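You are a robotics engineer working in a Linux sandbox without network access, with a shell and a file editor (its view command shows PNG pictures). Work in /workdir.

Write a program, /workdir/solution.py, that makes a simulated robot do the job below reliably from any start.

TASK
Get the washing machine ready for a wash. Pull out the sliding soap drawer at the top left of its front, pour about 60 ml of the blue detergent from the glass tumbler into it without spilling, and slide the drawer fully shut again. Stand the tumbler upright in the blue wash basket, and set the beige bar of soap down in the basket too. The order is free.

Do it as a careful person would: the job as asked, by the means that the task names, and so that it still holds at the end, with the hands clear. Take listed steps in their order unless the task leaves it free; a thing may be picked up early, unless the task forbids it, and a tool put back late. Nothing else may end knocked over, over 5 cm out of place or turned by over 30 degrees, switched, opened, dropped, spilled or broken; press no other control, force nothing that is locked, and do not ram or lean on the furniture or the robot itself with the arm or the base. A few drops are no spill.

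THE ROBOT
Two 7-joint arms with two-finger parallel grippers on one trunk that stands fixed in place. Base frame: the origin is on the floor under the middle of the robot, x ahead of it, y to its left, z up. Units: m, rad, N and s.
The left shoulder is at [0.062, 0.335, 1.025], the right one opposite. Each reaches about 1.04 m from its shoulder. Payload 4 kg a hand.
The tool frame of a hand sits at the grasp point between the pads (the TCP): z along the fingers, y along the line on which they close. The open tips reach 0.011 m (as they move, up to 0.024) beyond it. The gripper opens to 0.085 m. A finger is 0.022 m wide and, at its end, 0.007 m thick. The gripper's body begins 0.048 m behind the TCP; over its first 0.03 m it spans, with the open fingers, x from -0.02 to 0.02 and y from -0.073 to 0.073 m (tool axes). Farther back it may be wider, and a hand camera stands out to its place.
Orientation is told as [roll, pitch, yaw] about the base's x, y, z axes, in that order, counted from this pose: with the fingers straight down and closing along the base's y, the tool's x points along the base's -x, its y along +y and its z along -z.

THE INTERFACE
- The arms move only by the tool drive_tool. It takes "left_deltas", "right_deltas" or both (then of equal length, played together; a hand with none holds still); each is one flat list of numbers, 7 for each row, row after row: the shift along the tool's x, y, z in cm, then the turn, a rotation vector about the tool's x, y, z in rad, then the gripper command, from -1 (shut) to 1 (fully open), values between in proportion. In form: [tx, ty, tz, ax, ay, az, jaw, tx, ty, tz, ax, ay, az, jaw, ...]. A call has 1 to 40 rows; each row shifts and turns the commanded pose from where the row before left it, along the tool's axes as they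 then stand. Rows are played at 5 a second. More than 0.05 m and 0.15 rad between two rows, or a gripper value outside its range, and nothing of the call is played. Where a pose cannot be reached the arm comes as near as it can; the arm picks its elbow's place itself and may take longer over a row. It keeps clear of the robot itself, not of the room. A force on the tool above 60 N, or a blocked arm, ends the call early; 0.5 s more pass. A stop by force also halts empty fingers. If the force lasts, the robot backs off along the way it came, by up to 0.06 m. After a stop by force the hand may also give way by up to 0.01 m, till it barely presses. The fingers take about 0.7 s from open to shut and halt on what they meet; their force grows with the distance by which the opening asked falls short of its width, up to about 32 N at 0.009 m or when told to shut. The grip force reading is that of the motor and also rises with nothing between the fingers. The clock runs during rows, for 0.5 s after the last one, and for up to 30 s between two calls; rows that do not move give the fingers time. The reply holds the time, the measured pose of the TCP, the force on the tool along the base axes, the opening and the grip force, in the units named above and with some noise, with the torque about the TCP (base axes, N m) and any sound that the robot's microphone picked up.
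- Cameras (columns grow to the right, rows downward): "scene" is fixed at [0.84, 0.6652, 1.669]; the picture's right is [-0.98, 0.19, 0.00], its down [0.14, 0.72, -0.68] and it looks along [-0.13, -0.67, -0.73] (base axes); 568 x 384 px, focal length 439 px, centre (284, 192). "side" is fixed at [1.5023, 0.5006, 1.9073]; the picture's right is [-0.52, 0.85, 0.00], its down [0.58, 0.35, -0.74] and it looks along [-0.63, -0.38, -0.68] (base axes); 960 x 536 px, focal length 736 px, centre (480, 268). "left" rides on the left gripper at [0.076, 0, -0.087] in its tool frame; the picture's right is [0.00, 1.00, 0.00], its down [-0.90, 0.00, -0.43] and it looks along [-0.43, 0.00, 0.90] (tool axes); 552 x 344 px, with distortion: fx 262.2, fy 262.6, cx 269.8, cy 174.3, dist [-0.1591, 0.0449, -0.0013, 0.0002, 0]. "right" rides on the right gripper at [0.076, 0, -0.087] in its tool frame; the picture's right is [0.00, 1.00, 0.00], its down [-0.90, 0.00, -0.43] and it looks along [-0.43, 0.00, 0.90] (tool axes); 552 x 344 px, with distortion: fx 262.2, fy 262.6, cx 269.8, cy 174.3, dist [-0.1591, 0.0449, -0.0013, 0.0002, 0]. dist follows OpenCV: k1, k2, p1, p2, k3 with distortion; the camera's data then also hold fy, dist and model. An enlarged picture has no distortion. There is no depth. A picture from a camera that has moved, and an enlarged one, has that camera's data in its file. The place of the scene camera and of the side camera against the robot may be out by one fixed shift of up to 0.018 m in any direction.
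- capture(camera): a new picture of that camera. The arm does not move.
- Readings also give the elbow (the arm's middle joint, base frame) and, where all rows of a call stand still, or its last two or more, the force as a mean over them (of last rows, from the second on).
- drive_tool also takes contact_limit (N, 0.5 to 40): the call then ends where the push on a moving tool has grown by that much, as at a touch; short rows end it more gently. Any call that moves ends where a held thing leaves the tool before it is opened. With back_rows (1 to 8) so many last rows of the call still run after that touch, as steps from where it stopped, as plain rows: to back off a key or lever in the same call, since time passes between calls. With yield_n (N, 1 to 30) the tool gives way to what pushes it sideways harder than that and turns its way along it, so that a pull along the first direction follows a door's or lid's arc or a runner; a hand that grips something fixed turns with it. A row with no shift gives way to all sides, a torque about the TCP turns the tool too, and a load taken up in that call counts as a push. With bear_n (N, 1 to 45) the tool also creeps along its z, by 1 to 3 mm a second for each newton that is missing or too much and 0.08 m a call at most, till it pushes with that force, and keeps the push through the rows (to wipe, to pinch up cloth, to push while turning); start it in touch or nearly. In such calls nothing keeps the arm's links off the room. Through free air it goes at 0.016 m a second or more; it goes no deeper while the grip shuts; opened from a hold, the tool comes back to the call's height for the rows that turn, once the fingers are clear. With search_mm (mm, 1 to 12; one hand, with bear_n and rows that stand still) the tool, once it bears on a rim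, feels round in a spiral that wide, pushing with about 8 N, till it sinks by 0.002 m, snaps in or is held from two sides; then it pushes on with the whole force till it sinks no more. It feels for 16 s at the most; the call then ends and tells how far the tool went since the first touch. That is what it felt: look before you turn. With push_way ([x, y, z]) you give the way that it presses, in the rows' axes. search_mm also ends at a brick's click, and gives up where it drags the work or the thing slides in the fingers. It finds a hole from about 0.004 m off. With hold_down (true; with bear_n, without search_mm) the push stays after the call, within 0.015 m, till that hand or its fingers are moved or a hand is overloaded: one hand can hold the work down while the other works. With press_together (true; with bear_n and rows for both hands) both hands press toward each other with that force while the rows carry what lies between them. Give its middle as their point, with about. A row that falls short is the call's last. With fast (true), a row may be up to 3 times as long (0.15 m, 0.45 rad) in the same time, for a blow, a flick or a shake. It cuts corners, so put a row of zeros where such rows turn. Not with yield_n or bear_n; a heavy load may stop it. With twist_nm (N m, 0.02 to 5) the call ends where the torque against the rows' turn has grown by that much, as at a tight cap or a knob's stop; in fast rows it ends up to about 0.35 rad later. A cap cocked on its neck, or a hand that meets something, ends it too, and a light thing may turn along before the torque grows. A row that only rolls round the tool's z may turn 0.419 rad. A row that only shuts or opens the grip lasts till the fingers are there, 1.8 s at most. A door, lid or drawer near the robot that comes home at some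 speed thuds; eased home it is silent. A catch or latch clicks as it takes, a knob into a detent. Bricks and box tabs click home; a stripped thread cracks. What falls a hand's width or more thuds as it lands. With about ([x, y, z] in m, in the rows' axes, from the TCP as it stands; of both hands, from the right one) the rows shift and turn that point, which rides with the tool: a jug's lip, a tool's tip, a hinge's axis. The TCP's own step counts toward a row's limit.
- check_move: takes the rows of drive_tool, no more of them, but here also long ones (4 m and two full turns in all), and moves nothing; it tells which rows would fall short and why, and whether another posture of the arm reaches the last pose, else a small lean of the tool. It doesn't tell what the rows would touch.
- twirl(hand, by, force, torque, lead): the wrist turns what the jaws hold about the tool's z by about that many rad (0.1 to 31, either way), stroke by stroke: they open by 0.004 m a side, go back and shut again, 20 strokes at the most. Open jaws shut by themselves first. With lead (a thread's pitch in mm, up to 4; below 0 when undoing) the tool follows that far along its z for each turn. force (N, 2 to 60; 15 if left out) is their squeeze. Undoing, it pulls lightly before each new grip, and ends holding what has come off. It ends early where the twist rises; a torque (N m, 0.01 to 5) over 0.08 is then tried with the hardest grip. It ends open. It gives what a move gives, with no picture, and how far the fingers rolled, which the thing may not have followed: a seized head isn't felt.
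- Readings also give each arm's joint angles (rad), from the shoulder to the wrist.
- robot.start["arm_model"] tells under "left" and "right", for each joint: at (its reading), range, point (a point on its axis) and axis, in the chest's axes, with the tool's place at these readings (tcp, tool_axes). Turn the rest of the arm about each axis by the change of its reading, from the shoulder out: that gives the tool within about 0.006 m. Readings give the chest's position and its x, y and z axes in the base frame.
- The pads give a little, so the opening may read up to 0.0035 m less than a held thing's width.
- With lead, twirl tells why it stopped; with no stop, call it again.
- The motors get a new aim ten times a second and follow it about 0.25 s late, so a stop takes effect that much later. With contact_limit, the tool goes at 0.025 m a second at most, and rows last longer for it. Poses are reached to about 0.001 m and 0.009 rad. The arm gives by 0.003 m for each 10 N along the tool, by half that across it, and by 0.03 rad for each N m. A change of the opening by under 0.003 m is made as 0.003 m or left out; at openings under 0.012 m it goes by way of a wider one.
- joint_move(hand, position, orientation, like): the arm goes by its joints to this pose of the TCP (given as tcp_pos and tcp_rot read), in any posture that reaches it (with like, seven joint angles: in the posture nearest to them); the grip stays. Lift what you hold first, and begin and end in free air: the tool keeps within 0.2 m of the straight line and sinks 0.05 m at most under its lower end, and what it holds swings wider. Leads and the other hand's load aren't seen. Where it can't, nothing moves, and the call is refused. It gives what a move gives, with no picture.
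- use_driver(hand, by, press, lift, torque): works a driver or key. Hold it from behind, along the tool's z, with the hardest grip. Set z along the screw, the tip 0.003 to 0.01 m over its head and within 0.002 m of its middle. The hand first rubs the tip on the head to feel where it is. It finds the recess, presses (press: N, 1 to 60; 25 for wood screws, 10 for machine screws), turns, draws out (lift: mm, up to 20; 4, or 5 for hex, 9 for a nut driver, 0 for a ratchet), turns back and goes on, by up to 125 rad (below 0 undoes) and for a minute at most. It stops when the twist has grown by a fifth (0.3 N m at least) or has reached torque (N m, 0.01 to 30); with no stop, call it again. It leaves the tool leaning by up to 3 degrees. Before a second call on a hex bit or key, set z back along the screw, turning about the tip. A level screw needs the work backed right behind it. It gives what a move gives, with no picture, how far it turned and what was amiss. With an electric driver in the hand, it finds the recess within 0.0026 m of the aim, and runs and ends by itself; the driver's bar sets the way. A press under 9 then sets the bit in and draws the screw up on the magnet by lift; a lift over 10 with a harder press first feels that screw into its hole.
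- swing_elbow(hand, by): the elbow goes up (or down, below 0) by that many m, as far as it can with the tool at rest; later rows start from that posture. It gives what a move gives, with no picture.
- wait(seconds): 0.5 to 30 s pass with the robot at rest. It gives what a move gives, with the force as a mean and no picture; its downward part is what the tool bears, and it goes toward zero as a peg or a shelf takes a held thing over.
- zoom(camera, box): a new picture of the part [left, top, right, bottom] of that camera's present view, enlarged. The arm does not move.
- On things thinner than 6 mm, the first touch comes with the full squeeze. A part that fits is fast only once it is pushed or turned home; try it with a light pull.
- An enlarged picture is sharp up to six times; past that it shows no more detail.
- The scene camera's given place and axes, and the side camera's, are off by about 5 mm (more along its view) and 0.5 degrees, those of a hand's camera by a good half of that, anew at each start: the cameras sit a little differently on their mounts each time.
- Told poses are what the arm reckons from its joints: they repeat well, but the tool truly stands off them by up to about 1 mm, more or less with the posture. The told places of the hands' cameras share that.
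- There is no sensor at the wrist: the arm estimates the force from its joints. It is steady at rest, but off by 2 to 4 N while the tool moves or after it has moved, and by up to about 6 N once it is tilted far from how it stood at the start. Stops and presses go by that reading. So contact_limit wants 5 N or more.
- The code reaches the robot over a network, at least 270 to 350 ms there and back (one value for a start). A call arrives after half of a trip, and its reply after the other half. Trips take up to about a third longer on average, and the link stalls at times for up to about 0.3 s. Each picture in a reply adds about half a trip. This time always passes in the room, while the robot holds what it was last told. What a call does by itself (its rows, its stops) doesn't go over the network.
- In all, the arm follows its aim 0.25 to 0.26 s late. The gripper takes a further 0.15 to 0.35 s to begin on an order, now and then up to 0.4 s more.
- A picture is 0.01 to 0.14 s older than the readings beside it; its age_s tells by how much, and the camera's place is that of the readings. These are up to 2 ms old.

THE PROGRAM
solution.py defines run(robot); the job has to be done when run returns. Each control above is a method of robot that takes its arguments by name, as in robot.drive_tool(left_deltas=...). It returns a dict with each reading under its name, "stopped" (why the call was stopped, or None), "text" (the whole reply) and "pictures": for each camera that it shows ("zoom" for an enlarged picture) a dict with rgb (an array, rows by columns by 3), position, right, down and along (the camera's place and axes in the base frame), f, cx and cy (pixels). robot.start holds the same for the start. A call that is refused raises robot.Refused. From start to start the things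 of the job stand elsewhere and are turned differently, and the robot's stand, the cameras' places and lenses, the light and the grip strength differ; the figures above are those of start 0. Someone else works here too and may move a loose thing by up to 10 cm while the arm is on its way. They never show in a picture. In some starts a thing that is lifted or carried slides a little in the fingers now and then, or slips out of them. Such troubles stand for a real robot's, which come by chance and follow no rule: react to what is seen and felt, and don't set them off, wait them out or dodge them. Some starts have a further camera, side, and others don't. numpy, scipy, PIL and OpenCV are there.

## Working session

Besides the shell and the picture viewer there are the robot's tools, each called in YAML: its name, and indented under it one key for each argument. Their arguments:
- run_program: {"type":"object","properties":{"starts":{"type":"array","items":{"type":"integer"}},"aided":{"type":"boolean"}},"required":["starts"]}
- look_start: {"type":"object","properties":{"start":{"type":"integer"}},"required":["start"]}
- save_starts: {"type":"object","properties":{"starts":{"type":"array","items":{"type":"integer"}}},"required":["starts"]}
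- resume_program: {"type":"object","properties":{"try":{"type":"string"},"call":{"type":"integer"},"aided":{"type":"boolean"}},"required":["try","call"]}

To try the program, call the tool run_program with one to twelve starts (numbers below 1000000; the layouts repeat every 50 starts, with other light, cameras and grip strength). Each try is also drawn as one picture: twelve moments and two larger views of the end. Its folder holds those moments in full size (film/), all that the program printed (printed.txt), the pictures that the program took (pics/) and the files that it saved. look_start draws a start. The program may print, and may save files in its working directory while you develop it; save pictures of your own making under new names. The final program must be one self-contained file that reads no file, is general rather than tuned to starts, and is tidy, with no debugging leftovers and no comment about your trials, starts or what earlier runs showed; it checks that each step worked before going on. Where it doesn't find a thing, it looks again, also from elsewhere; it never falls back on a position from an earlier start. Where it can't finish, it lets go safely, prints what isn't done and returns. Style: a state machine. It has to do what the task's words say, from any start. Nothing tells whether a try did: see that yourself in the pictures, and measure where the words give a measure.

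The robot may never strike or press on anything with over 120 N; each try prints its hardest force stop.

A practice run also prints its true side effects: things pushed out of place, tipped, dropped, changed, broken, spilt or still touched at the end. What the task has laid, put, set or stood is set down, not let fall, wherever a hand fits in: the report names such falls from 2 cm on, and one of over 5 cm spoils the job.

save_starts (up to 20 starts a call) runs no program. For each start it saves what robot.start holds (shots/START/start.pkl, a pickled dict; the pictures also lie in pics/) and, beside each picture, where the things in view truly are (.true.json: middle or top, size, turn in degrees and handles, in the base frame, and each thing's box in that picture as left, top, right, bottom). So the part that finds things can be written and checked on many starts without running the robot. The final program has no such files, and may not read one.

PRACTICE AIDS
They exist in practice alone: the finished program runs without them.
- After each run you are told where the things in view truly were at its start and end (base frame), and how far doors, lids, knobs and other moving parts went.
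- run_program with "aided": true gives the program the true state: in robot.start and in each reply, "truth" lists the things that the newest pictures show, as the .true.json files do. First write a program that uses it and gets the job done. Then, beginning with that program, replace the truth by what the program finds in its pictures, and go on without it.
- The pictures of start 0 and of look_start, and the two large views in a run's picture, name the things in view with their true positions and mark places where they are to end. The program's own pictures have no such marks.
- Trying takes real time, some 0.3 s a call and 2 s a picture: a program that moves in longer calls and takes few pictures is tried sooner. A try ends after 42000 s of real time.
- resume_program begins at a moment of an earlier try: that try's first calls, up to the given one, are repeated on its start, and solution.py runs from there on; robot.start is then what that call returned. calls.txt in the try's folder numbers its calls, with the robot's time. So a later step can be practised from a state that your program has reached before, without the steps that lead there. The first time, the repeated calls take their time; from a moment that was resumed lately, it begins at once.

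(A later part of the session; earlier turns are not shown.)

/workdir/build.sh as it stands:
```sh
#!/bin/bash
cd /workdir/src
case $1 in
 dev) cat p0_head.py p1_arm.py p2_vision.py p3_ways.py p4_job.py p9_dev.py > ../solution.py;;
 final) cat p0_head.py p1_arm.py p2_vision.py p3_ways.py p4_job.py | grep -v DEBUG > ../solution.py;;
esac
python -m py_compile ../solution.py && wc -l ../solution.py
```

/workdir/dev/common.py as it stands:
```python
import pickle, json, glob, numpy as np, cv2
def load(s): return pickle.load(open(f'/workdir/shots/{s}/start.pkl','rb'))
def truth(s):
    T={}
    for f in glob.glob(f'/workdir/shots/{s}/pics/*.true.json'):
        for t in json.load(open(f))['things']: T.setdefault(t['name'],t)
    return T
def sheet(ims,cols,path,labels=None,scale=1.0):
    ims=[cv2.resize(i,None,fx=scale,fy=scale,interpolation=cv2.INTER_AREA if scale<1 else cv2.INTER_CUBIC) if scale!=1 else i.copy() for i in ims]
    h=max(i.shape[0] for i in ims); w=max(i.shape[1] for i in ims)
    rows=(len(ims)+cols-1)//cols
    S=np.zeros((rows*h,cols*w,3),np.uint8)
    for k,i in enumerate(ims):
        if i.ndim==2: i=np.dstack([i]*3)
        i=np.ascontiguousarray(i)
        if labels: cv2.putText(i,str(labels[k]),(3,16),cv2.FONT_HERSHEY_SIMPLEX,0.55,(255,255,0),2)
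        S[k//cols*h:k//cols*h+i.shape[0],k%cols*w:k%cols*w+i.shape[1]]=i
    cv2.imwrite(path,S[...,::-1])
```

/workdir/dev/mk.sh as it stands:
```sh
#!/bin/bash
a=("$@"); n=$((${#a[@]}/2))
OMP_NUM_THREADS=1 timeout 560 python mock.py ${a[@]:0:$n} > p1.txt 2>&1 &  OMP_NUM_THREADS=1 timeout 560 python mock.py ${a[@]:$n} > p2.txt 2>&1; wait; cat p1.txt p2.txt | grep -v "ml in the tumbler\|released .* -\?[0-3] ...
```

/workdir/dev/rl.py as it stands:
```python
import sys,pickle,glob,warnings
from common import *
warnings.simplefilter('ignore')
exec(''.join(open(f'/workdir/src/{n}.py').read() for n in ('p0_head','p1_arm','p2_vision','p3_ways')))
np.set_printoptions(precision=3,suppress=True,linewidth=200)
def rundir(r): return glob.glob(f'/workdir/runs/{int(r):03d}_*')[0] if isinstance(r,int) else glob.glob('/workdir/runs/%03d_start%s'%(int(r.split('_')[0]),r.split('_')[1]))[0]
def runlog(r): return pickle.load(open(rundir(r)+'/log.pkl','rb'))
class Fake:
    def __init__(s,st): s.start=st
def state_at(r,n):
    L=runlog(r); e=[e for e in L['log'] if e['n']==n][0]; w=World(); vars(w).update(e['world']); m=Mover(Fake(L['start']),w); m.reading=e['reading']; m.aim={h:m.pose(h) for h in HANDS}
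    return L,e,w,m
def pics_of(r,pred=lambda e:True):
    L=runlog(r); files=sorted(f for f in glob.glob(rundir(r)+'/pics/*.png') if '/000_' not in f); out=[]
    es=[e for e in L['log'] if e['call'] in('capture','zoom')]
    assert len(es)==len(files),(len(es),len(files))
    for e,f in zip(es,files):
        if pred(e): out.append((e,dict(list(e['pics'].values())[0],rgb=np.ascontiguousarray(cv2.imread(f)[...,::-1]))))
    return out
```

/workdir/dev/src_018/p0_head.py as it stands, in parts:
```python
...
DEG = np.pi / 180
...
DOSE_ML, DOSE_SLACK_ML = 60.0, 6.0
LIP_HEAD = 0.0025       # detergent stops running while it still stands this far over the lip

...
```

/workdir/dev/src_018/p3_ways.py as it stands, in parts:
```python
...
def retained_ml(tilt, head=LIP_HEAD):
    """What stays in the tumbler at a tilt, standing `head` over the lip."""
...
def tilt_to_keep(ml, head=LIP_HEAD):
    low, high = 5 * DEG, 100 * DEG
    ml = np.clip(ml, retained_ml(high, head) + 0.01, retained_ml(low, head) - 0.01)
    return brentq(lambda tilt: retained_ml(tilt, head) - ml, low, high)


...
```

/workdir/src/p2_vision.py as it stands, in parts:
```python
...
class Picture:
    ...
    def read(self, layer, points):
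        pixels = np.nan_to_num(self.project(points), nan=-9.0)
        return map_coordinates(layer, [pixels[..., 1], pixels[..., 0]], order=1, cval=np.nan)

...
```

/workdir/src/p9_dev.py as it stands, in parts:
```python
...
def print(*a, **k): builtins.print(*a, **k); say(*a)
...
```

```bash
cd /workdir/dev; cat > d1.py <<'E'
from rl import *
import re,os
R=[]
for d in sorted(glob.glob('/workdir/runs/01[5689]_*')):
    v=[tuple(map(int,m)) for m in re.findall(r'(\d+) ml in the tumbler, (\d+) ml poured',open(d+'/printed.txt').read())]
    full=v[0][0]; left=[a for a,b in v if b>0][0]; tilt=tilt_to_keep(full-60)
    head=brentq(lambda h:retained_ml(tilt,h)-left,-.01,.02)
    R.append((full,tilt/DEG,full-left,1000*head,int(d.split('start')[1])))
R=np.array(sorted(R))
for lo,hi in((0,97),(97,105),(105,115),(115,200)):
    k=(R[:,0]>=lo)&(R[:,0]<hi); print(lo,hi,'tilt',R[k,1].mean().round(),'dose',R[k,2].astype(int),R[k,2].mean().round(1),'head',R[k,3].mean().round(2),R[k,3].std().round(2))
print(R[:,2].mean(),R[:,2].std(),np.polyfit(R[:,1],R[:,3],1))
E
python d1.py; cd ..; grep -B7 -A3 "has slid" runs/019_start82/detail.txt | cut -c1-110; for r in runs/019_*; do echo -n "$(basename $r):v$(grep -c 'find_machine ' $r/detail.txt),c$(grep -o 'cost [0-9.]*' $r/detail.txt | sort -k2 -n | tail -1 | cut -c6-),n$(grep -c 'in hand None' $r/detail.txt) "; done; grep -h "touch" runs/019_*/detail.txt | awk '{printf "%s ",$5}'
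```

```text
0 97 tilt 73.0 dose [61 61 61 62 62 63 58 60 60] 60.9 head 2.26 0.37
97 105 tilt 71.0 dose [61 60 51 59 61 60 54 59 62 62] 58.9 head 2.77 0.85
105 115 tilt 69.0 dose [62 60 59 63 58 60 58 54 61] 59.4 head 2.63 0.6
115 200 tilt 66.0 dose [51 53 60 56 57 61 56 57] 56.4 head 3.33 0.71
58.97222222222222 3.1401177535520604 [-0.121 11.161]
112 ml in the tumbler, 0 ml poured
   #68 tumbler [0.878 0.114] 0 moved 1 [ 0.56  0.   -4.13]
   #70 tumbler [0.878 0.114] 0 moved 0 [ 0.59  0.   -4.25]
   #73 in hand [-4. -2.  1.] [0.62 0.17] gap 0.0579 F 41
   #75 in hand [ 0. -0.  0.] [0.64 0.  ] gap 0.0579 F 42
   #77 in hand [-22.   1.  14.] [0.4  0.31] gap 0.0595 F 40
   #78 t=192 stop: stopped in row 8 (left hand): the force on the tool changed by as much F=[0.8, 3.6, 0.7]
take_to_pour: the tumbler has slid in the fingers
== #79 t=194 wall=409 recover
== #81 t=197 wall=416 find_things
   #82 basket none [38. 47. 92. -7.]
019_start70:v1,c1.4,n0 019_start72:v1,c2.6,n0 019_start73:v1,c2.8,n0 019_start74:v1,c2.5,n0 019_start75:v1,c2.6,n0 019_start76:v1,c2.8,n0 019_start77:v1,c1.4,n0 019_start78:v1,c1.6,n0 019_start79:v1,c2.5,n0 019_start80:v1,c2.3,n0 019_start82:v1,c1.4,n0 019_start83:v1,c2.4,n0 -0.0021 -0.0001 -0.0054 -0.0001 0.0001 0.0001 -0.0008 0.0001 0.0019 0.0000 0.0019 0.0003 0.0032 0.0004 -0.0045 0.0001 -0.0081 0.0004 0.0014 0.0027 -0.0021 0.0003 0.0025 0.0020 
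```

```bash
cd /workdir; sed -i 's/^LIP_HEAD = 0.0025 /LIP_HEAD = 0.0028 /' src/p0_head.py; ./build.sh dev >/dev/null; cd dev; ./mk.sh 0 2:move 3:slip 4:slide | grep calls; cd ..; ./build.sh final; awk 'length>120{print "long",NR}' solution.py; grep -n -i "debug\|open(\|pickle\|truth\|trial\|earlier\|start [0-9]\|TODO\|import " solution.py; echo ---; grep -n "print(" solution.py; echo ---; grep -n "  # \|^ *# [^-]" solution.py | cut -c1-150; md5sum solution.py; cp solution.py dev/final_020.py
```

```text
  calls 95 ml 50 drawer 0.000 in True True 5s
  calls 101 ml 50 drawer 0.000 in True True 8s
  calls 113 ml 50 drawer 0.000 in True True 6s
  calls 114 ml 50 drawer 0.000 in True True 7s
1958 ../solution.py
11:import itertools
12:from collections import Counter
13:from types import SimpleNamespace
15:import cv2
16:import numpy as np
17:from scipy.ndimage import map_coordinates
18:from scipy.optimize import brentq
19:from scipy.spatial.transform import Rotation
---
1417:                print(f"{state}: {trouble}")
1422:                print("Not done:", lack)
1517:                print(f"give_up: {trouble}")
1699:            print(f"{self.left_ml:.0f} ml in the tumbler, {self.full_ml - self.left_ml:.0f} ml poured")
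---
24:# The machine, in its own frame.
31:# The loose things.
33:BASKET_RIM, BASKET_BASE = (0.171, 0.131), (0.152, 0.113)    # half sizes
36:TUMBLER_RADII = (0.026, 0.0325)                             # outside, at foot and rim
37:RIM_RADIUS = 0.0308                                         # of the dark ring as which the rim shows
40:LIP_HEAD = 0.0028       # detergent stops running while it still stands this far over the lip
42:# The hand.
44:HANDLE_GAP = 0.055      # the opening with which the fingers go round the handle
45:SOAP_SQUEEZE = 0.0055   # shutting this far under the soap's width holds it and does not crack it
270:    # Keep-out boxes (low corner, high corner) in the machine's frame.
271:    ROOM = [((TOP_X[0], TOP_Y[0], 0), (TOP_X[1], TOP_Y[1], TOP)),       # the machine
272:            ((-0.008, -0.215, 0.75), (0.03, -0.16, 0.805)),             # its dial
273:            ((-0.035, -0.43, 0), (0.03, 0.05, 0.675)),                  # its door
274:            ((0.58, -2, 0), (2, 2, 3)),                                 # the wall
275:            ((0.27, -2, 1.39), (1, 0.02, 3)),                           # the wall cupboard
276:            ((0.22, 0.22, 0.85), (1, 2, 3)),                            # heater and taps
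277:            ((-0.03, 0.16, 0), (1, 2, 0.89)),                           # the sink
278:            ((0.03, -2, 0), (1, -0.5, 0.85)),                           # the side table
279:            ((0.08, -2, 0), (1, -0.74, 1.05))]                          # what stands on it
280:    # The robot's own beam, column, mast and arm bases, and all behind it, in the base frame.
345:    DOWN = np.diag([-1.0, 1.0, -1.0])       # the tool's axes at orientation [0, 0, 0]
354:        self.rest = {}      # the posture in which each arm waits while the other works
355:        self.sounds = ""    # what has been heard during moves
376:    # ---- costs: infinite where a motion is not possible, near zero where it has room to spare
422:    # ---- planning
537:    # ---- acting
635:        shade = 0.6 * np.minimum(self.light, 0)         # shadows on the white top are warm, too
1158:    # ---- basket
1302:    # ---- drawer
1321:    # ---- pouring
1356:    # ---- putting aside
1389:    # The goals in their order, each with the number of troubles after which it is passed over.
1391:    PATIENCE = 9        # troubles with one goal after which the job is given up
1392:    MOVED = 0.012       # a thing that is found this far from its place needs a new plan
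1399:        self.camera = inv(self.mover.pose("left")) @ first["left"].pose     # in the tool frame
1401:        self.hand = None        # the hand that is away from its rest
1402:        self.held = None        # the thing in that hand, and how it is held
1403:        self.way_out = []       # poses through which that hand gets clear
1405:        self.vain_views = []    # places from which a search saw nothing
1429:    # ---- states: finding the way
1520:    # ---- states: soap and tumbler into the basket
1572:    # ---- states: the drawer
1634:    # ---- states: pouring
1702:    # ---- looking
1788:    # ---- handling
1853:        grip = turn("z", -np.arctan2(grip[1, 2], grip[0, 2])) @ grip       # a held thing heads as the fingers do
4374fdaa7488c17a0611e91f8c1303fc  solution.py
```

run_program:
  starts: [84,85,86,88,89,90,91,92,93,94,95,96]

```text
start 84: the program ran to its end; ended at 357 s after 142 calls; force stops 0; side effects: none; picture: runs/020_start84/film.png
truly, at the start (base frame, m): washing machine soap drawer middle [0.872, 0.098, 0.77], slid to 0.0 (shut 0.0, open 0.2); detergent tumbler middle [0.878, 0.057, 0.895], turned -52.0 degrees; wash basket middle [0.846, -0.273, 0.905], turned 27.0 degrees; laundry soap middle [0.607, -0.106, 0.87], turned 141.0 degrees; red pepper middle [0.47, -0.401, 0.815], turned -135.0 degrees; washing machine start button middle [0.501, -0.154, 0.76], slid to -0.0 (shut 0.0, open 0.002)
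truly, at the end (base frame, m): washing machine soap drawer middle [0.872, 0.098, 0.77], slid to -0.0 (shut 0.0, open 0.2); detergent tumbler middle [0.934, -0.245, 0.899], turned -82.0 degrees; wash basket middle [0.846, -0.273, 0.905], turned 27.0 degrees; laundry soap middle [0.809, -0.3, 0.874], turned 175.0 degrees; pepper roaster lid middle [0.358, -0.697, 0.938], turned to -0.0 degrees (shut 0.0, open 100.0); pepper roaster dial middle [0.263, -0.602, 0.838], turned to 0.0 degrees (shut 0.0, open 180.0); pepper roaster middle [0.381, -0.72, 0.861], turned -135.0 degrees
truly, parts that move: washing machine soap drawer slides from 0 (shut) to 200 (open) mm: 0 at the start, 0 to 169.8 on the way, -0 at the end; washing machine start button slides from 0 (shut) to 2 (open) mm: -0 at the start, -0 to -0 on the way, -0 at the end; pepper roaster lid turns from 0 (shut) to 100 (open) degrees: -0 at the start, -0 to -0 on the way, -0 at the end; pepper roaster dial turns from 0 (shut) to 180 (open) degrees: 0 at the start, 0 to 0 on the way, 0 at the end; washing machine program dial turns from 0 (shut) to 315 (open) degrees: -0 at the start, -0 to -0 on the way, -0 at the end; washing machine power button slides from 0 (shut) to 2 (open) mm: -0 at the start, -0 to -0 on the way, -0 at the end; washing machine door turns from 0 (shut) to 130 (open) degrees: 0 at the start, 0 to 0 on the way, 0 at the end
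108 ml in the tumbler, 0 ml poured
46 ml in the tumbler, 63 ml poured

start 85: the program ran to its end; ended at 360 s after 147 calls; force stops 0; side effects: none; picture: runs/020_start85/film.png
truly, at the start (base frame, m): washing machine soap drawer middle [0.836, 0.133, 0.77], slid to 0.0 (shut 0.0, open 0.2); detergent tumbler middle [0.899, 0.112, 0.895], turned -118.0 degrees; wash basket middle [0.888, -0.245, 0.905], turned -55.0 degrees; laundry soap middle [0.595, -0.095, 0.87], turned 8.0 degrees; washing machine start button middle [0.466, -0.119, 0.76], slid to -0.0 (shut 0.0, open 0.002); washing machine power button middle [0.54, -0.045, 0.76], slid to -0.0 (shut 0.0, open 0.002); red pepper middle [0.434, -0.366, 0.815], turned -135.0 degrees; washing machine program dial middle [0.644, 0.07, 0.776], turned to -0.0 degrees (shut 0.0, open 315.0)
truly, at the end (base frame, m): washing machine soap drawer middle [0.836, 0.133, 0.77], slid to -0.0 (shut 0.0, open 0.2); detergent tumbler middle [0.961, -0.246, 0.899], turned -142.0 degrees; wash basket middle [0.888, -0.245, 0.905], turned -55.0 degrees; laundry soap middle [0.866, -0.209, 0.874], turned -5.0 degrees; pepper roaster lid middle [0.323, -0.662, 0.938], turned to -0.0 degrees (shut 0.0, open 100.0); pepper roaster dial middle [0.228, -0.567, 0.838], turned to 0.0 degrees (shut 0.0, open 180.0); pepper roaster middle [0.345, -0.684, 0.861], turned -135.0 degrees; red pepper middle [0.434, -0.366, 0.815], turned -135.0 degrees
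truly, parts that move: washing machine soap drawer slides from 0 (shut) to 200 (open) mm: 0 at the start, 0 to 169.7 on the way, -0 at the end; washing machine start button slides from 0 (shut) to 2 (open) mm: -0 at the start, -0 to -0 on the way, -0 at the end; washing machine power button slides from 0 (shut) to 2 (open) mm: -0 at the start, -0 to -0 on the way, -0 at the end; washing machine program dial turns from 0 (shut) to 315 (open) degrees: -0 at the start, -0 to -0 on the way, -0 at the end; pepper roaster lid turns from 0 (shut) to 100 (open) degrees: -0 at the start, -0 to -0 on the way, -0 at the end; pepper roaster dial turns from 0 (shut) to 180 (open) degrees: 0 at the start, 0 to 0 on the way, 0 at the end; washing machine door turns from 0 (shut) to 130 (open) degrees: 0 at the start, 0 to 0 on the way, 0 at the end
94 ml in the tumbler, 0 ml poured
33 ml in the tumbler, 61 ml poured

start 86: the program ran to its end; ended at 378 s after 147 calls; force stops 0; side effects: none; picture: runs/020_start86/film.png
truly, at the start (base frame, m): washing machine soap drawer middle [0.836, 0.134, 0.77], slid to 0.0 (shut 0.0, open 0.2); detergent tumbler middle [0.901, 0.078, 0.895], turned 93.0 degrees; wash basket middle [0.898, -0.295, 0.905], turned -138.0 degrees; laundry soap middle [0.593, -0.11, 0.87], turned -148.0 degrees
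truly, at the end (base frame, m): washing machine soap drawer middle [0.836, 0.134, 0.77], slid to -0.0 (shut 0.0, open 0.2); detergent tumbler middle [0.97, -0.248, 0.899], turned 69.0 degrees; wash basket middle [0.898, -0.295, 0.905], turned -138.0 degrees; laundry soap middle [0.885, -0.35, 0.874], turned 175.0 degrees; pepper roaster lid middle [0.323, -0.662, 0.938], turned to -0.0 degrees (shut 0.0, open 100.0); pepper roaster dial middle [0.228, -0.567, 0.838], turned to 0.0 degrees (shut 0.0, open 180.0); pepper roaster middle [0.345, -0.684, 0.861], turned -135.0 degrees; red pepper middle [0.434, -0.366, 0.815], turned -135.0 degrees
truly, parts that move: washing machine soap drawer slides from 0 (shut) to 200 (open) mm: 0 at the start, 0 to 169.5 on the way, -0 at the end; pepper roaster lid turns from 0 (shut) to 100 (open) degrees: -0 at the start, -0 to -0 on the way, -0 at the end; pepper roaster dial turns from 0 (shut) to 180 (open) degrees: 0 at the start, 0 to 0 on the way, 0 at the end; washing machine program dial turns from 0 (shut) to 315 (open) degrees: -0 at the start, -0 to -0 on the way, -0 at the end; washing machine door turns from 0 (shut) to 130 (open) degrees: 0 at the start, 0 to 0 on the way, 0 at the end
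110 ml in the tumbler, 0 ml poured
51 ml in the tumbler, 59 ml poured

start 88: the program ran to its end; ended at 365 s after 150 calls; force stops 0; side effects: none; picture: runs/020_start88/film.png
truly, at the start (base frame, m): washing machine soap drawer middle [0.836, 0.134, 0.77], slid to 0.0 (shut 0.0, open 0.2); detergent tumbler middle [0.845, 0.084, 0.895], turned 27.0 degrees; wash basket middle [0.729, -0.235, 0.905], turned 51.0 degrees; laundry soap middle [0.571, -0.093, 0.87], turned -45.0 degrees; washing machine start button middle [0.466, -0.119, 0.76], slid to -0.0 (shut 0.0, open 0.002)
truly, at the end (base frame, m): washing machine soap drawer middle [0.836, 0.134, 0.77], slid to 0.0 (shut 0.0, open 0.2); detergent tumbler middle [0.808, -0.18, 0.899], turned 29.0 degrees; wash basket middle [0.729, -0.235, 0.905], turned 51.0 degrees; laundry soap middle [0.723, -0.285, 0.874], turned -24.0 degrees; pepper roaster lid middle [0.323, -0.662, 0.938], turned to -0.0 degrees (shut 0.0, open 100.0); pepper roaster dial middle [0.228, -0.567, 0.838], turned to 0.0 degrees (shut 0.0, open 180.0); pepper roaster middle [0.345, -0.684, 0.861], turned -135.0 degrees; red pepper middle [0.434, -0.366, 0.815], turned -135.0 degrees
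truly, parts that move: washing machine soap drawer slides from 0 (shut) to 200 (open) mm: 0 at the start, 0 to 169.4 on the way, 0 at the end; washing machine start button slides from 0 (shut) to 2 (open) mm: -0 at the start, -0 to -0 on the way, -0 at the end; pepper roaster lid turns from 0 (shut) to 100 (open) degrees: -0 at the start, -0 to -0 on the way, -0 at the end; pepper roaster dial turns from 0 (shut) to 180 (open) degrees: 0 at the start, 0 to 0 on the way, 0 at the end; washing machine program dial turns from 0 (shut) to 315 (open) degrees: -0 at the start, -0 to -0 on the way, -0 at the end; washing machine power button slides from 0 (shut) to 2 (open) mm: -0 at the start, -0 to -0 on the way, -0 at the end; washing machine door turns from 0 (shut) to 130 (open) degrees: 0 at the start, 0 to 0 on the way, 0 at the end
112 ml in the tumbler, 0 ml poured
52 ml in the tumbler, 60 ml poured

start 89: the program ran to its end; ended at 344 s after 141 calls; force stops 0; side effects: none; picture: runs/020_start89/film.png
truly, at the start (base frame, m): washing machine soap drawer middle [0.836, 0.134, 0.77], slid to 0.0 (shut 0.0, open 0.2); detergent tumbler middle [0.856, 0.084, 0.895], turned 169.0 degrees; wash basket middle [0.951, -0.145, 0.905], turned 31.0 degrees; laundry soap middle [0.571, -0.093, 0.87], turned -45.0 degrees; washing machine start button middle [0.466, -0.119, 0.76], slid to -0.0 (shut 0.0, open 0.002); red pepper middle [0.434, -0.366, 0.815], turned -135.0 degrees
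truly, at the end (base frame, m): washing machine soap drawer middle [0.836, 0.134, 0.77], slid to -0.0 (shut 0.0, open 0.2); detergent tumbler middle [0.993, -0.125, 0.899], turned 157.0 degrees; wash basket middle [0.951, -0.145, 0.905], turned 31.0 degrees; laundry soap middle [0.947, -0.187, 0.874], turned -15.0 degrees; pepper roaster lid middle [0.323, -0.662, 0.938], turned to -0.0 degrees (shut 0.0, open 100.0); pepper roaster dial middle [0.228, -0.567, 0.838], turned to 0.0 degrees (shut 0.0, open 180.0); pepper roaster middle [0.345, -0.684, 0.861], turned -135.0 degrees; red pepper middle [0.434, -0.366, 0.815], turned -135.0 degrees
truly, parts that move: washing machine soap drawer slides from 0 (shut) to 200 (open) mm: 0 at the start, 0 to 168.8 on the way, -0 at the end; washing machine start button slides from 0 (shut) to 2 (open) mm: -0 at the start, -0 to -0 on the way, -0 at the end; pepper roaster lid turns from 0 (shut) to 100 (open) degrees: -0 at the start, -0 to -0 on the way, -0 at the end; pepper roaster dial turns from 0 (shut) to 180 (open) degrees: 0 at the start, 0 to 0 on the way, 0 at the end; washing machine program dial turns from 0 (shut) to 315 (open) degrees: -0 at the start, -0 to -0 on the way, -0 at the end; washing machine power button slides from 0 (shut) to 2 (open) mm: -0 at the start, -0 to -0 on the way, -0 at the end; washing machine door turns from 0 (shut) to 130 (open) degrees: 0 at the start, 0 to 0 on the way, 0 at the end
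99 ml in the tumbler, 0 ml poured
39 ml in the tumbler, 60 ml poured

start 90: the program ran to its end; ended at 352 s after 143 calls; force stops 0; side effects: none; picture: runs/020_start90/film.png
truly, at the start (base frame, m): washing machine soap drawer middle [0.836, 0.133, 0.77], slid to 0.0 (shut 0.0, open 0.2); detergent tumbler middle [0.844, 0.091, 0.895], turned -68.0 degrees; wash basket middle [0.96, -0.105, 0.905], turned 40.0 degrees; laundry soap middle [0.57, -0.076, 0.87], turned 47.0 degrees; washing machine start button middle [0.466, -0.119, 0.76], slid to -0.0 (shut 0.0, open 0.002); washing machine power button middle [0.54, -0.045, 0.76], slid to -0.0 (shut 0.0, open 0.002); red pepper middle [0.434, -0.366, 0.815], turned -135.0 degrees
truly, at the end (base frame, m): washing machine soap drawer middle [0.836, 0.133, 0.77], slid to 0.0 (shut 0.0, open 0.2); detergent tumbler middle [0.996, -0.074, 0.899], turned -83.0 degrees; wash basket middle [0.96, -0.105, 0.905], turned 40.0 degrees; laundry soap middle [0.96, -0.144, 0.874], turned -5.0 degrees; pepper roaster lid middle [0.323, -0.662, 0.938], turned to -0.0 degrees (shut 0.0, open 100.0); pepper roaster dial middle [0.228, -0.567, 0.838], turned to 0.0 degrees (shut 0.0, open 180.0); pepper roaster middle [0.345, -0.684, 0.861], turned -135.0 degrees; red pepper middle [0.434, -0.366, 0.815], turned -135.0 degrees
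truly, parts that move: washing machine soap drawer slides from 0 (shut) to 200 (open) mm: 0 at the start, 0 to 170 on the way, 0 at the end; washing machine start button slides from 0 (shut) to 2 (open) mm: -0 at the start, -0 to -0 on the way, -0 at the end; washing machine power button slides from 0 (shut) to 2 (open) mm: -0 at the start, -0 to -0 on the way, -0 at the end; pepper roaster lid turns from 0 (shut) to 100 (open) degrees: -0 at the start, -0 to -0 on the way, -0 at the end; pepper roaster dial turns from 0 (shut) to 180 (open) degrees: 0 at the start, 0 to 0 on the way, 0 at the end; washing machine program dial turns from 0 (shut) to 315 (open) degrees: -0 at the start, -0 to -0 on the way, -0 at the end; washing machine door turns from 0 (shut) to 130 (open) degrees: 0 at the start, 0 to 0 on the way, 0 at the end
90 ml in the tumbler, 0 ml poured
26 ml in the tumbler, 63 ml poured

start 91: the program ran to its end; ended at 310 s after 125 calls; force stops 0; side effects: none; picture: runs/020_start91/film.png
truly, at the start (base frame, m): washing machine soap drawer middle [0.497, 0.686, 0.77], slid to 0.0 (shut 0.0, open 0.2); detergent tumbler middle [0.534, 0.679, 0.895], turned -29.0 degrees; wash basket middle [0.786, 0.682, 0.905], turned -11.0 degrees; laundry soap middle [0.514, 0.326, 0.87], turned 36.0 degrees; red pepper middle [0.566, 0.048, 0.815], turned -90.0 degrees; washing machine program dial middle [0.406, 0.505, 0.776], turned to -0.0 degrees (shut 0.0, open 315.0); washing machine power button middle [0.414, 0.35, 0.76], slid to -0.0 (shut 0.0, open 0.002); washing machine start button middle [0.414, 0.245, 0.76], slid to -0.0 (shut 0.0, open 0.002)
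truly, at the end (base frame, m): washing machine soap drawer middle [0.497, 0.686, 0.77], slid to -0.0 (shut 0.0, open 0.2); detergent tumbler middle [0.875, 0.68, 0.899], turned -9.0 degrees; wash basket middle [0.786, 0.682, 0.905], turned -11.0 degrees; laundry soap middle [0.74, 0.681, 0.874], turned 30.0 degrees; pepper roaster dial middle [0.562, -0.24, 0.838], turned to 0.0 degrees (shut 0.0, open 180.0); pepper roaster lid middle [0.696, -0.24, 0.938], turned to -0.0 degrees (shut 0.0, open 100.0); washing machine program dial middle [0.406, 0.505, 0.776], turned to -0.0 degrees (shut 0.0, open 315.0)
truly, parts that move: washing machine soap drawer slides from 0 (shut) to 200 (open) mm: 0 at the start, 0 to 148.9 on the way, -0 at the end; washing machine program dial turns from 0 (shut) to 315 (open) degrees: -0 at the start, -0 to -0 on the way, -0 at the end; washing machine power button slides from 0 (shut) to 2 (open) mm: -0 at the start, -0 to -0 on the way, -0 at the end; washing machine start button slides from 0 (shut) to 2 (open) mm: -0 at the start, -0 to -0 on the way, -0 at the end; pepper roaster lid turns from 0 (shut) to 100 (open) degrees: -0 at the start, -0 to -0 on the way, -0 at the end; pepper roaster dial turns from 0 (shut) to 180 (open) degrees: 0 at the start, 0 to 0 on the way, 0 at the end; cold tap turns from 0 (shut) to 85 (open) degrees: 0 at the start, 0 to 0 on the way, 0 at the end; boiler tap turns from 0 (shut) to 90 (open) degrees: 0 at the start, 0 to 0 on the way, 0 at the end
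101 ml in the tumbler, 0 ml poured
40 ml in the tumbler, 62 ml poured

start 92: the program ran to its end; ended at 403 s after 163 calls; force stops 0; side effects: none; picture: runs/020_start92/film.png
truly, at the start (base frame, m): washing machine soap drawer middle [0.836, 0.134, 0.77], slid to 0.0 (shut 0.0, open 0.2); detergent tumbler middle [0.895, 0.102, 0.895], turned -11.0 degrees; wash basket middle [0.847, -0.234, 0.905], turned 43.0 degrees; laundry soap middle [0.608, -0.131, 0.87], turned 70.0 degrees; washing machine start button middle [0.466, -0.119, 0.76], slid to -0.0 (shut 0.0, open 0.002)
truly, at the end (base frame, m): washing machine soap drawer middle [0.836, 0.134, 0.77], slid to -0.0 (shut 0.0, open 0.2); detergent tumbler middle [0.929, -0.216, 0.899], turned -34.0 degrees; wash basket middle [0.847, -0.234, 0.905], turned 43.0 degrees; laundry soap middle [0.814, -0.266, 0.874], turned -15.0 degrees; pepper roaster lid middle [0.323, -0.662, 0.938], turned to -0.0 degrees (shut 0.0, open 100.0); pepper roaster dial middle [0.228, -0.567, 0.838], turned to 0.0 degrees (shut 0.0, open 180.0); pepper roaster middle [0.345, -0.684, 0.861], turned -135.0 degrees; red pepper middle [0.434, -0.366, 0.815], turned -135.0 degrees
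truly, parts that move: washing machine soap drawer slides from 0 (shut) to 200 (open) mm: 0 at the start, 0 to 169.3 on the way, -0 at the end; washing machine start button slides from 0 (shut) to 2 (open) mm: -0 at the start, -0 to -0 on the way, -0 at the end; pepper roaster lid turns from 0 (shut) to 100 (open) degrees: -0 at the start, -0 to -0 on the way, -0 at the end; pepper roaster dial turns from 0 (shut) to 180 (open) degrees: 0 at the start, 0 to 0 on the way, 0 at the end; washing machine program dial turns from 0 (shut) to 315 (open) degrees: -0 at the start, -0 to -0 on the way, -0 at the end; washing machine door turns from 0 (shut) to 130 (open) degrees: 0 at the start, 0 to 0 on the way, 0 at the end
101 ml in the tumbler, 0 ml poured
39 ml in the tumbler, 62 ml poured

start 93: the program ran to its end; ended at 494 s after 205 calls; force stops 0; side effects: none; picture: runs/020_start93/film.png
truly, at the start (base frame, m): washing machine soap drawer middle [0.597, 0.186, 0.77], slid to 0.0 (shut 0.0, open 0.2); detergent tumbler middle [0.641, 0.181, 0.895], turned -19.0 degrees; wash basket middle [0.886, 0.149, 0.905], turned -71.0 degrees; laundry soap middle [0.553, -0.152, 0.87], turned -88.0 degrees; washing machine program dial middle [0.506, 0.005, 0.776], turned to -0.0 degrees (shut 0.0, open 315.0); washing machine power button middle [0.514, -0.15, 0.76], slid to -0.0 (shut 0.0, open 0.002); washing machine start button middle [0.514, -0.255, 0.76], slid to -0.0 (shut 0.0, open 0.002)
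truly, at the end (base frame, m): washing machine soap drawer middle [0.597, 0.186, 0.77], slid to 0.0 (shut 0.0, open 0.2); detergent tumbler middle [0.955, 0.077, 0.899], turned 11.0 degrees; wash basket middle [0.886, 0.149, 0.905], turned -71.0 degrees; laundry soap middle [0.901, 0.187, 0.874], turned -10.0 degrees
truly, parts that move: washing machine soap drawer slides from 0 (shut) to 200 (open) mm: 0 at the start, 0 to 170.1 on the way, 0 at the end; washing machine program dial turns from 0 (shut) to 315 (open) degrees: -0 at the start, -0 to -0 on the way, -0 at the end; washing machine power button slides from 0 (shut) to 2 (open) mm: -0 at the start, -0 to -0 on the way, -0 at the end; washing machine start button slides from 0 (shut) to 2 (open) mm: -0 at the start, -0 to -0 on the way, -0 at the end; boiler tap turns from 0 (shut) to 90 (open) degrees: 0 at the start, 0 to 0 on the way, 0 at the end; cold tap turns from 0 (shut) to 85 (open) degrees: 0 at the start, 0 to 0 on the way, 0 at the end; washing machine door turns from 0 (shut) to 130 (open) degrees: 0 at the start, 0 to 0 on the way, 0 at the end; pepper roaster dial turns from 0 (shut) to 180 (open) degrees: 0 at the start, 0 to 0 on the way, 0 at the end
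find_things: not to be found: tumbler
112 ml in the tumbler, 0 ml poured
53 ml in the tumbler, 60 ml poured

start 94: the program ran to its end; ended at 167 s after 79 calls; force stops 0; side effects: none; picture: runs/020_start94/film.png
truly, at the start (base frame, m): washing machine soap drawer middle [0.872, 0.169, 0.77], slid to 0.0 (shut 0.0, open 0.2); detergent tumbler middle [0.892, 0.118, 0.895], turned 142.0 degrees; wash basket middle [0.95, -0.217, 0.905], turned 45.0 degrees; laundry soap middle [0.591, -0.055, 0.87], turned 23.0 degrees; red pepper middle [0.47, -0.33, 0.815], turned -135.0 degrees; washing machine start button middle [0.501, -0.084, 0.76], slid to -0.0 (shut 0.0, open 0.002)
truly, at the end (base frame, m): washing machine soap drawer middle [0.872, 0.169, 0.77], slid to 0.0 (shut 0.0, open 0.2); detergent tumbler middle [0.892, 0.118, 0.895], turned 142.0 degrees; wash basket middle [0.944, -0.222, 0.905], turned 45.0 degrees; laundry soap middle [0.87, -0.254, 0.874], turned -5.0 degrees; pepper roaster lid middle [0.358, -0.627, 0.938], turned to -0.0 degrees (shut 0.0, open 100.0); pepper roaster dial middle [0.263, -0.532, 0.838], turned to 0.0 degrees (shut 0.0, open 180.0); pepper roaster middle [0.381, -0.649, 0.861], turned -135.0 degrees; red pepper middle [0.47, -0.33, 0.815], turned -135.0 degrees
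truly, parts that move: washing machine soap drawer slides from 0 (shut) to 200 (open) mm: 0 at the start, 0 to 0 on the way, 0 at the end; washing machine start button slides from 0 (shut) to 2 (open) mm: -0 at the start, -0 to -0 on the way, -0 at the end; pepper roaster lid turns from 0 (shut) to 100 (open) degrees: -0 at the start, -0 to -0 on the way, -0 at the end; pepper roaster dial turns from 0 (shut) to 180 (open) degrees: 0 at the start, 0 to 0 on the way, 0 at the end; washing machine program dial turns from 0 (shut) to 315 (open) degrees: -0 at the start, -0 to -0 on the way, -0 at the end; linen cupboard left door turns from 0 (shut) to 100 (open) degrees: 0 at the start, 0 to 0 on the way, 0 at the end
stow: the basket or the held thing keeps moving
recover: no clear way for the arm
recover: no clear way for the arm
recover: no clear way for the arm
recover: no clear way for the arm
recover: no clear way for the arm
recover: no clear way for the arm
recover: no clear way for the arm
recover: no clear way for the arm
Not done: the soap is not in the basket
Not done: the dose of detergent is not in the drawer
Not done: the tumbler does not stand in the basket

start 95: the program ran to its end; ended at 345 s after 139 calls; force stops 0; side effects: none; picture: runs/020_start95/film.png
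truly, at the start (base frame, m): washing machine soap drawer middle [0.872, 0.169, 0.77], slid to 0.0 (shut 0.0, open 0.2); detergent tumbler middle [0.895, 0.104, 0.895], turned -123.0 degrees; wash basket middle [0.806, -0.254, 0.905], turned -55.0 degrees; laundry soap middle [0.606, -0.058, 0.87], turned -45.0 degrees
truly, at the end (base frame, m): washing machine soap drawer middle [0.872, 0.169, 0.77], slid to -0.0 (shut 0.0, open 0.2); detergent tumbler middle [0.892, -0.302, 0.899], turned -138.0 degrees; wash basket middle [0.806, -0.254, 0.905], turned -55.0 degrees; laundry soap middle [0.778, -0.218, 0.874], turned 6.0 degrees; pepper roaster lid middle [0.358, -0.627, 0.938], turned to -0.0 degrees (shut 0.0, open 100.0); pepper roaster dial middle [0.263, -0.532, 0.838], turned to 0.0 degrees (shut 0.0, open 180.0); pepper roaster middle [0.381, -0.649, 0.861], turned -135.0 degrees; red pepper middle [0.47, -0.33, 0.815], turned -135.0 degrees
truly, parts that move: washing machine soap drawer slides from 0 (shut) to 200 (open) mm: 0 at the start, 0 to 171.3 on the way, -0 at the end; pepper roaster lid turns from 0 (shut) to 100 (open) degrees: -0 at the start, -0 to -0 on the way, -0 at the end; pepper roaster dial turns from 0 (shut) to 180 (open) degrees: 0 at the start, 0 to 0 on the way, 0 at the end; washing machine program dial turns from 0 (shut) to 315 (open) degrees: -0 at the start, -0 to -0 on the way, -0 at the end; washing machine power button slides from 0 (shut) to 2 (open) mm: -0 at the start, -0 to -0 on the way, -0 at the end; washing machine door turns from 0 (shut) to 130 (open) degrees: 0 at the start, 0 to 0 on the way, 0 at the end
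120 ml in the tumbler, 0 ml poured
58 ml in the tumbler, 62 ml poured

start 96: the program ran to its end; ended at 442 s after 180 calls; force stops 0; side effects: none; picture: runs/020_start96/film.png
truly, at the start (base frame, m): washing machine soap drawer middle [0.872, 0.098, 0.77], slid to 0.0 (shut 0.0, open 0.2); detergent tumbler middle [0.887, 0.045, 0.895], turned 31.0 degrees; wash basket middle [0.822, -0.353, 0.905], turned 125.0 degrees; laundry soap middle [0.602, -0.115, 0.87], turned 95.0 degrees; red pepper middle [0.47, -0.401, 0.815], turned -135.0 degrees; washing machine start button middle [0.501, -0.154, 0.76], slid to -0.0 (shut 0.0, open 0.002); washing machine power button middle [0.575, -0.08, 0.76], slid to -0.0 (shut 0.0, open 0.002)
truly, at the end (base frame, m): washing machine soap drawer middle [0.872, 0.098, 0.77], slid to -0.0 (shut 0.0, open 0.2); detergent tumbler middle [0.884, -0.413, 0.899], turned 20.0 degrees; wash basket middle [0.822, -0.353, 0.905], turned 125.0 degrees; laundry soap middle [0.796, -0.313, 0.874], turned -5.0 degrees; pepper roaster lid middle [0.358, -0.697, 0.938], turned to -0.0 degrees (shut 0.0, open 100.0); pepper roaster dial middle [0.263, -0.602, 0.838], turned to 0.0 degrees (shut 0.0, open 180.0); pepper roaster middle [0.381, -0.72, 0.861], turned -135.0 degrees; red pepper middle [0.47, -0.401, 0.815], turned -135.0 degrees
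truly, parts that move: washing machine soap drawer slides from 0 (shut) to 200 (open) mm: 0 at the start, 0 to 169.9 on the way, -0 at the end; washing machine start button slides from 0 (shut) to 2 (open) mm: -0 at the start, -0 to -0 on the way, -0 at the end; washing machine power button slides from 0 (shut) to 2 (open) mm: -0 at the start, -0 to -0 on the way, -0 at the end; pepper roaster lid turns from 0 (shut) to 100 (open) degrees: -0 at the start, -0 to -0 on the way, -0 at the end; pepper roaster dial turns from 0 (shut) to 180 (open) degrees: 0 at the start, 0 to 0 on the way, 0 at the end; washing machine program dial turns from 0 (shut) to 315 (open) degrees: -0 at the start, -0 to -0 on the way, -0 at the end; washing machine door turns from 0 (shut) to 130 (open) degrees: 0 at the start, 0 to 0 on the way, 0 at the end; extractor switch turns from 0 (shut) to 90 (open) degrees: 0 at the start, 0 to 0 on the way, 0 at the end
121 ml in the tumbler, 0 ml poured
73 ml in the tumbler, 48 ml poured
55 ml in the tumbler, 66 ml poured
```

```bash
cd /workdir; ls runs/020_start94/pics/*.png | xargs -n1 basename | tr '\n' ' '; echo; ls runs/020_start93/pics/*.png | xargs -n1 basename | head -50 | tr '\n' ' '; cd dev; python - <<'E'
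from common import *
f=sorted(glob.glob('/workdir/runs/020_start94/pics/*.png'))[-18:]
sheet([cv2.resize(cv2.imread(x)[...,::-1],(552,344)) for x in f[2::1][:16]],4,'a.png',[x[-14:-4] for x in f[2:]],0.72)
E
```

```text
000_left.png 000_right.png 000_scene.png 000_side.png 007_scene.png 008_side.png 014_left.png 015_left.png 016_zoom.png 019_left.png 020_zoom.png 028_left.png 029_zoom.png 042_right.png 043_zoom.png 047_right.png 048_zoom.png 051_right.png 053_right.png 057_right.png 059_right.png 062_right.png 065_right.png 066_right.png 068_right.png 069_right.png 072_right.png 073_right.png 075_right.png 076_right.png 079_right.png 080_right.png 081_right.png 082_right.png 083_right.png 084_right.png 085_right.png 086_right.png 088_right.png 089_right.png 
000_left.png 000_right.png 000_scene.png 000_side.png 007_scene.png 008_side.png 013_right.png 014_right.png 016_zoom.png 024_left.png 025_zoom.png 032_right.png 034_zoom.png 037_right.png 038_zoom.png 047_left.png 048_zoom.png 051_left.png 053_left.png 056_left.png 060_left.png 062_left.png 065_left.png 068_left.png 069_left.png 071_left.png 072_left.png 079_left.png 080_left.png 091_right.png 092_zoom.png 103_left.png 104_zoom.png 112_right.png 114_zoom.png 118_right.png 119_zoom.png 122_right.png 123_zoom.png 151_right.png 152_zoom.png 153_right.png 154_zoom.png 155_zoom.png 157_right.png 158_zoom.png 160_right.png 161_zoom.png 165_right.png 167_right.png xargs: basename: terminated by signal 13
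```

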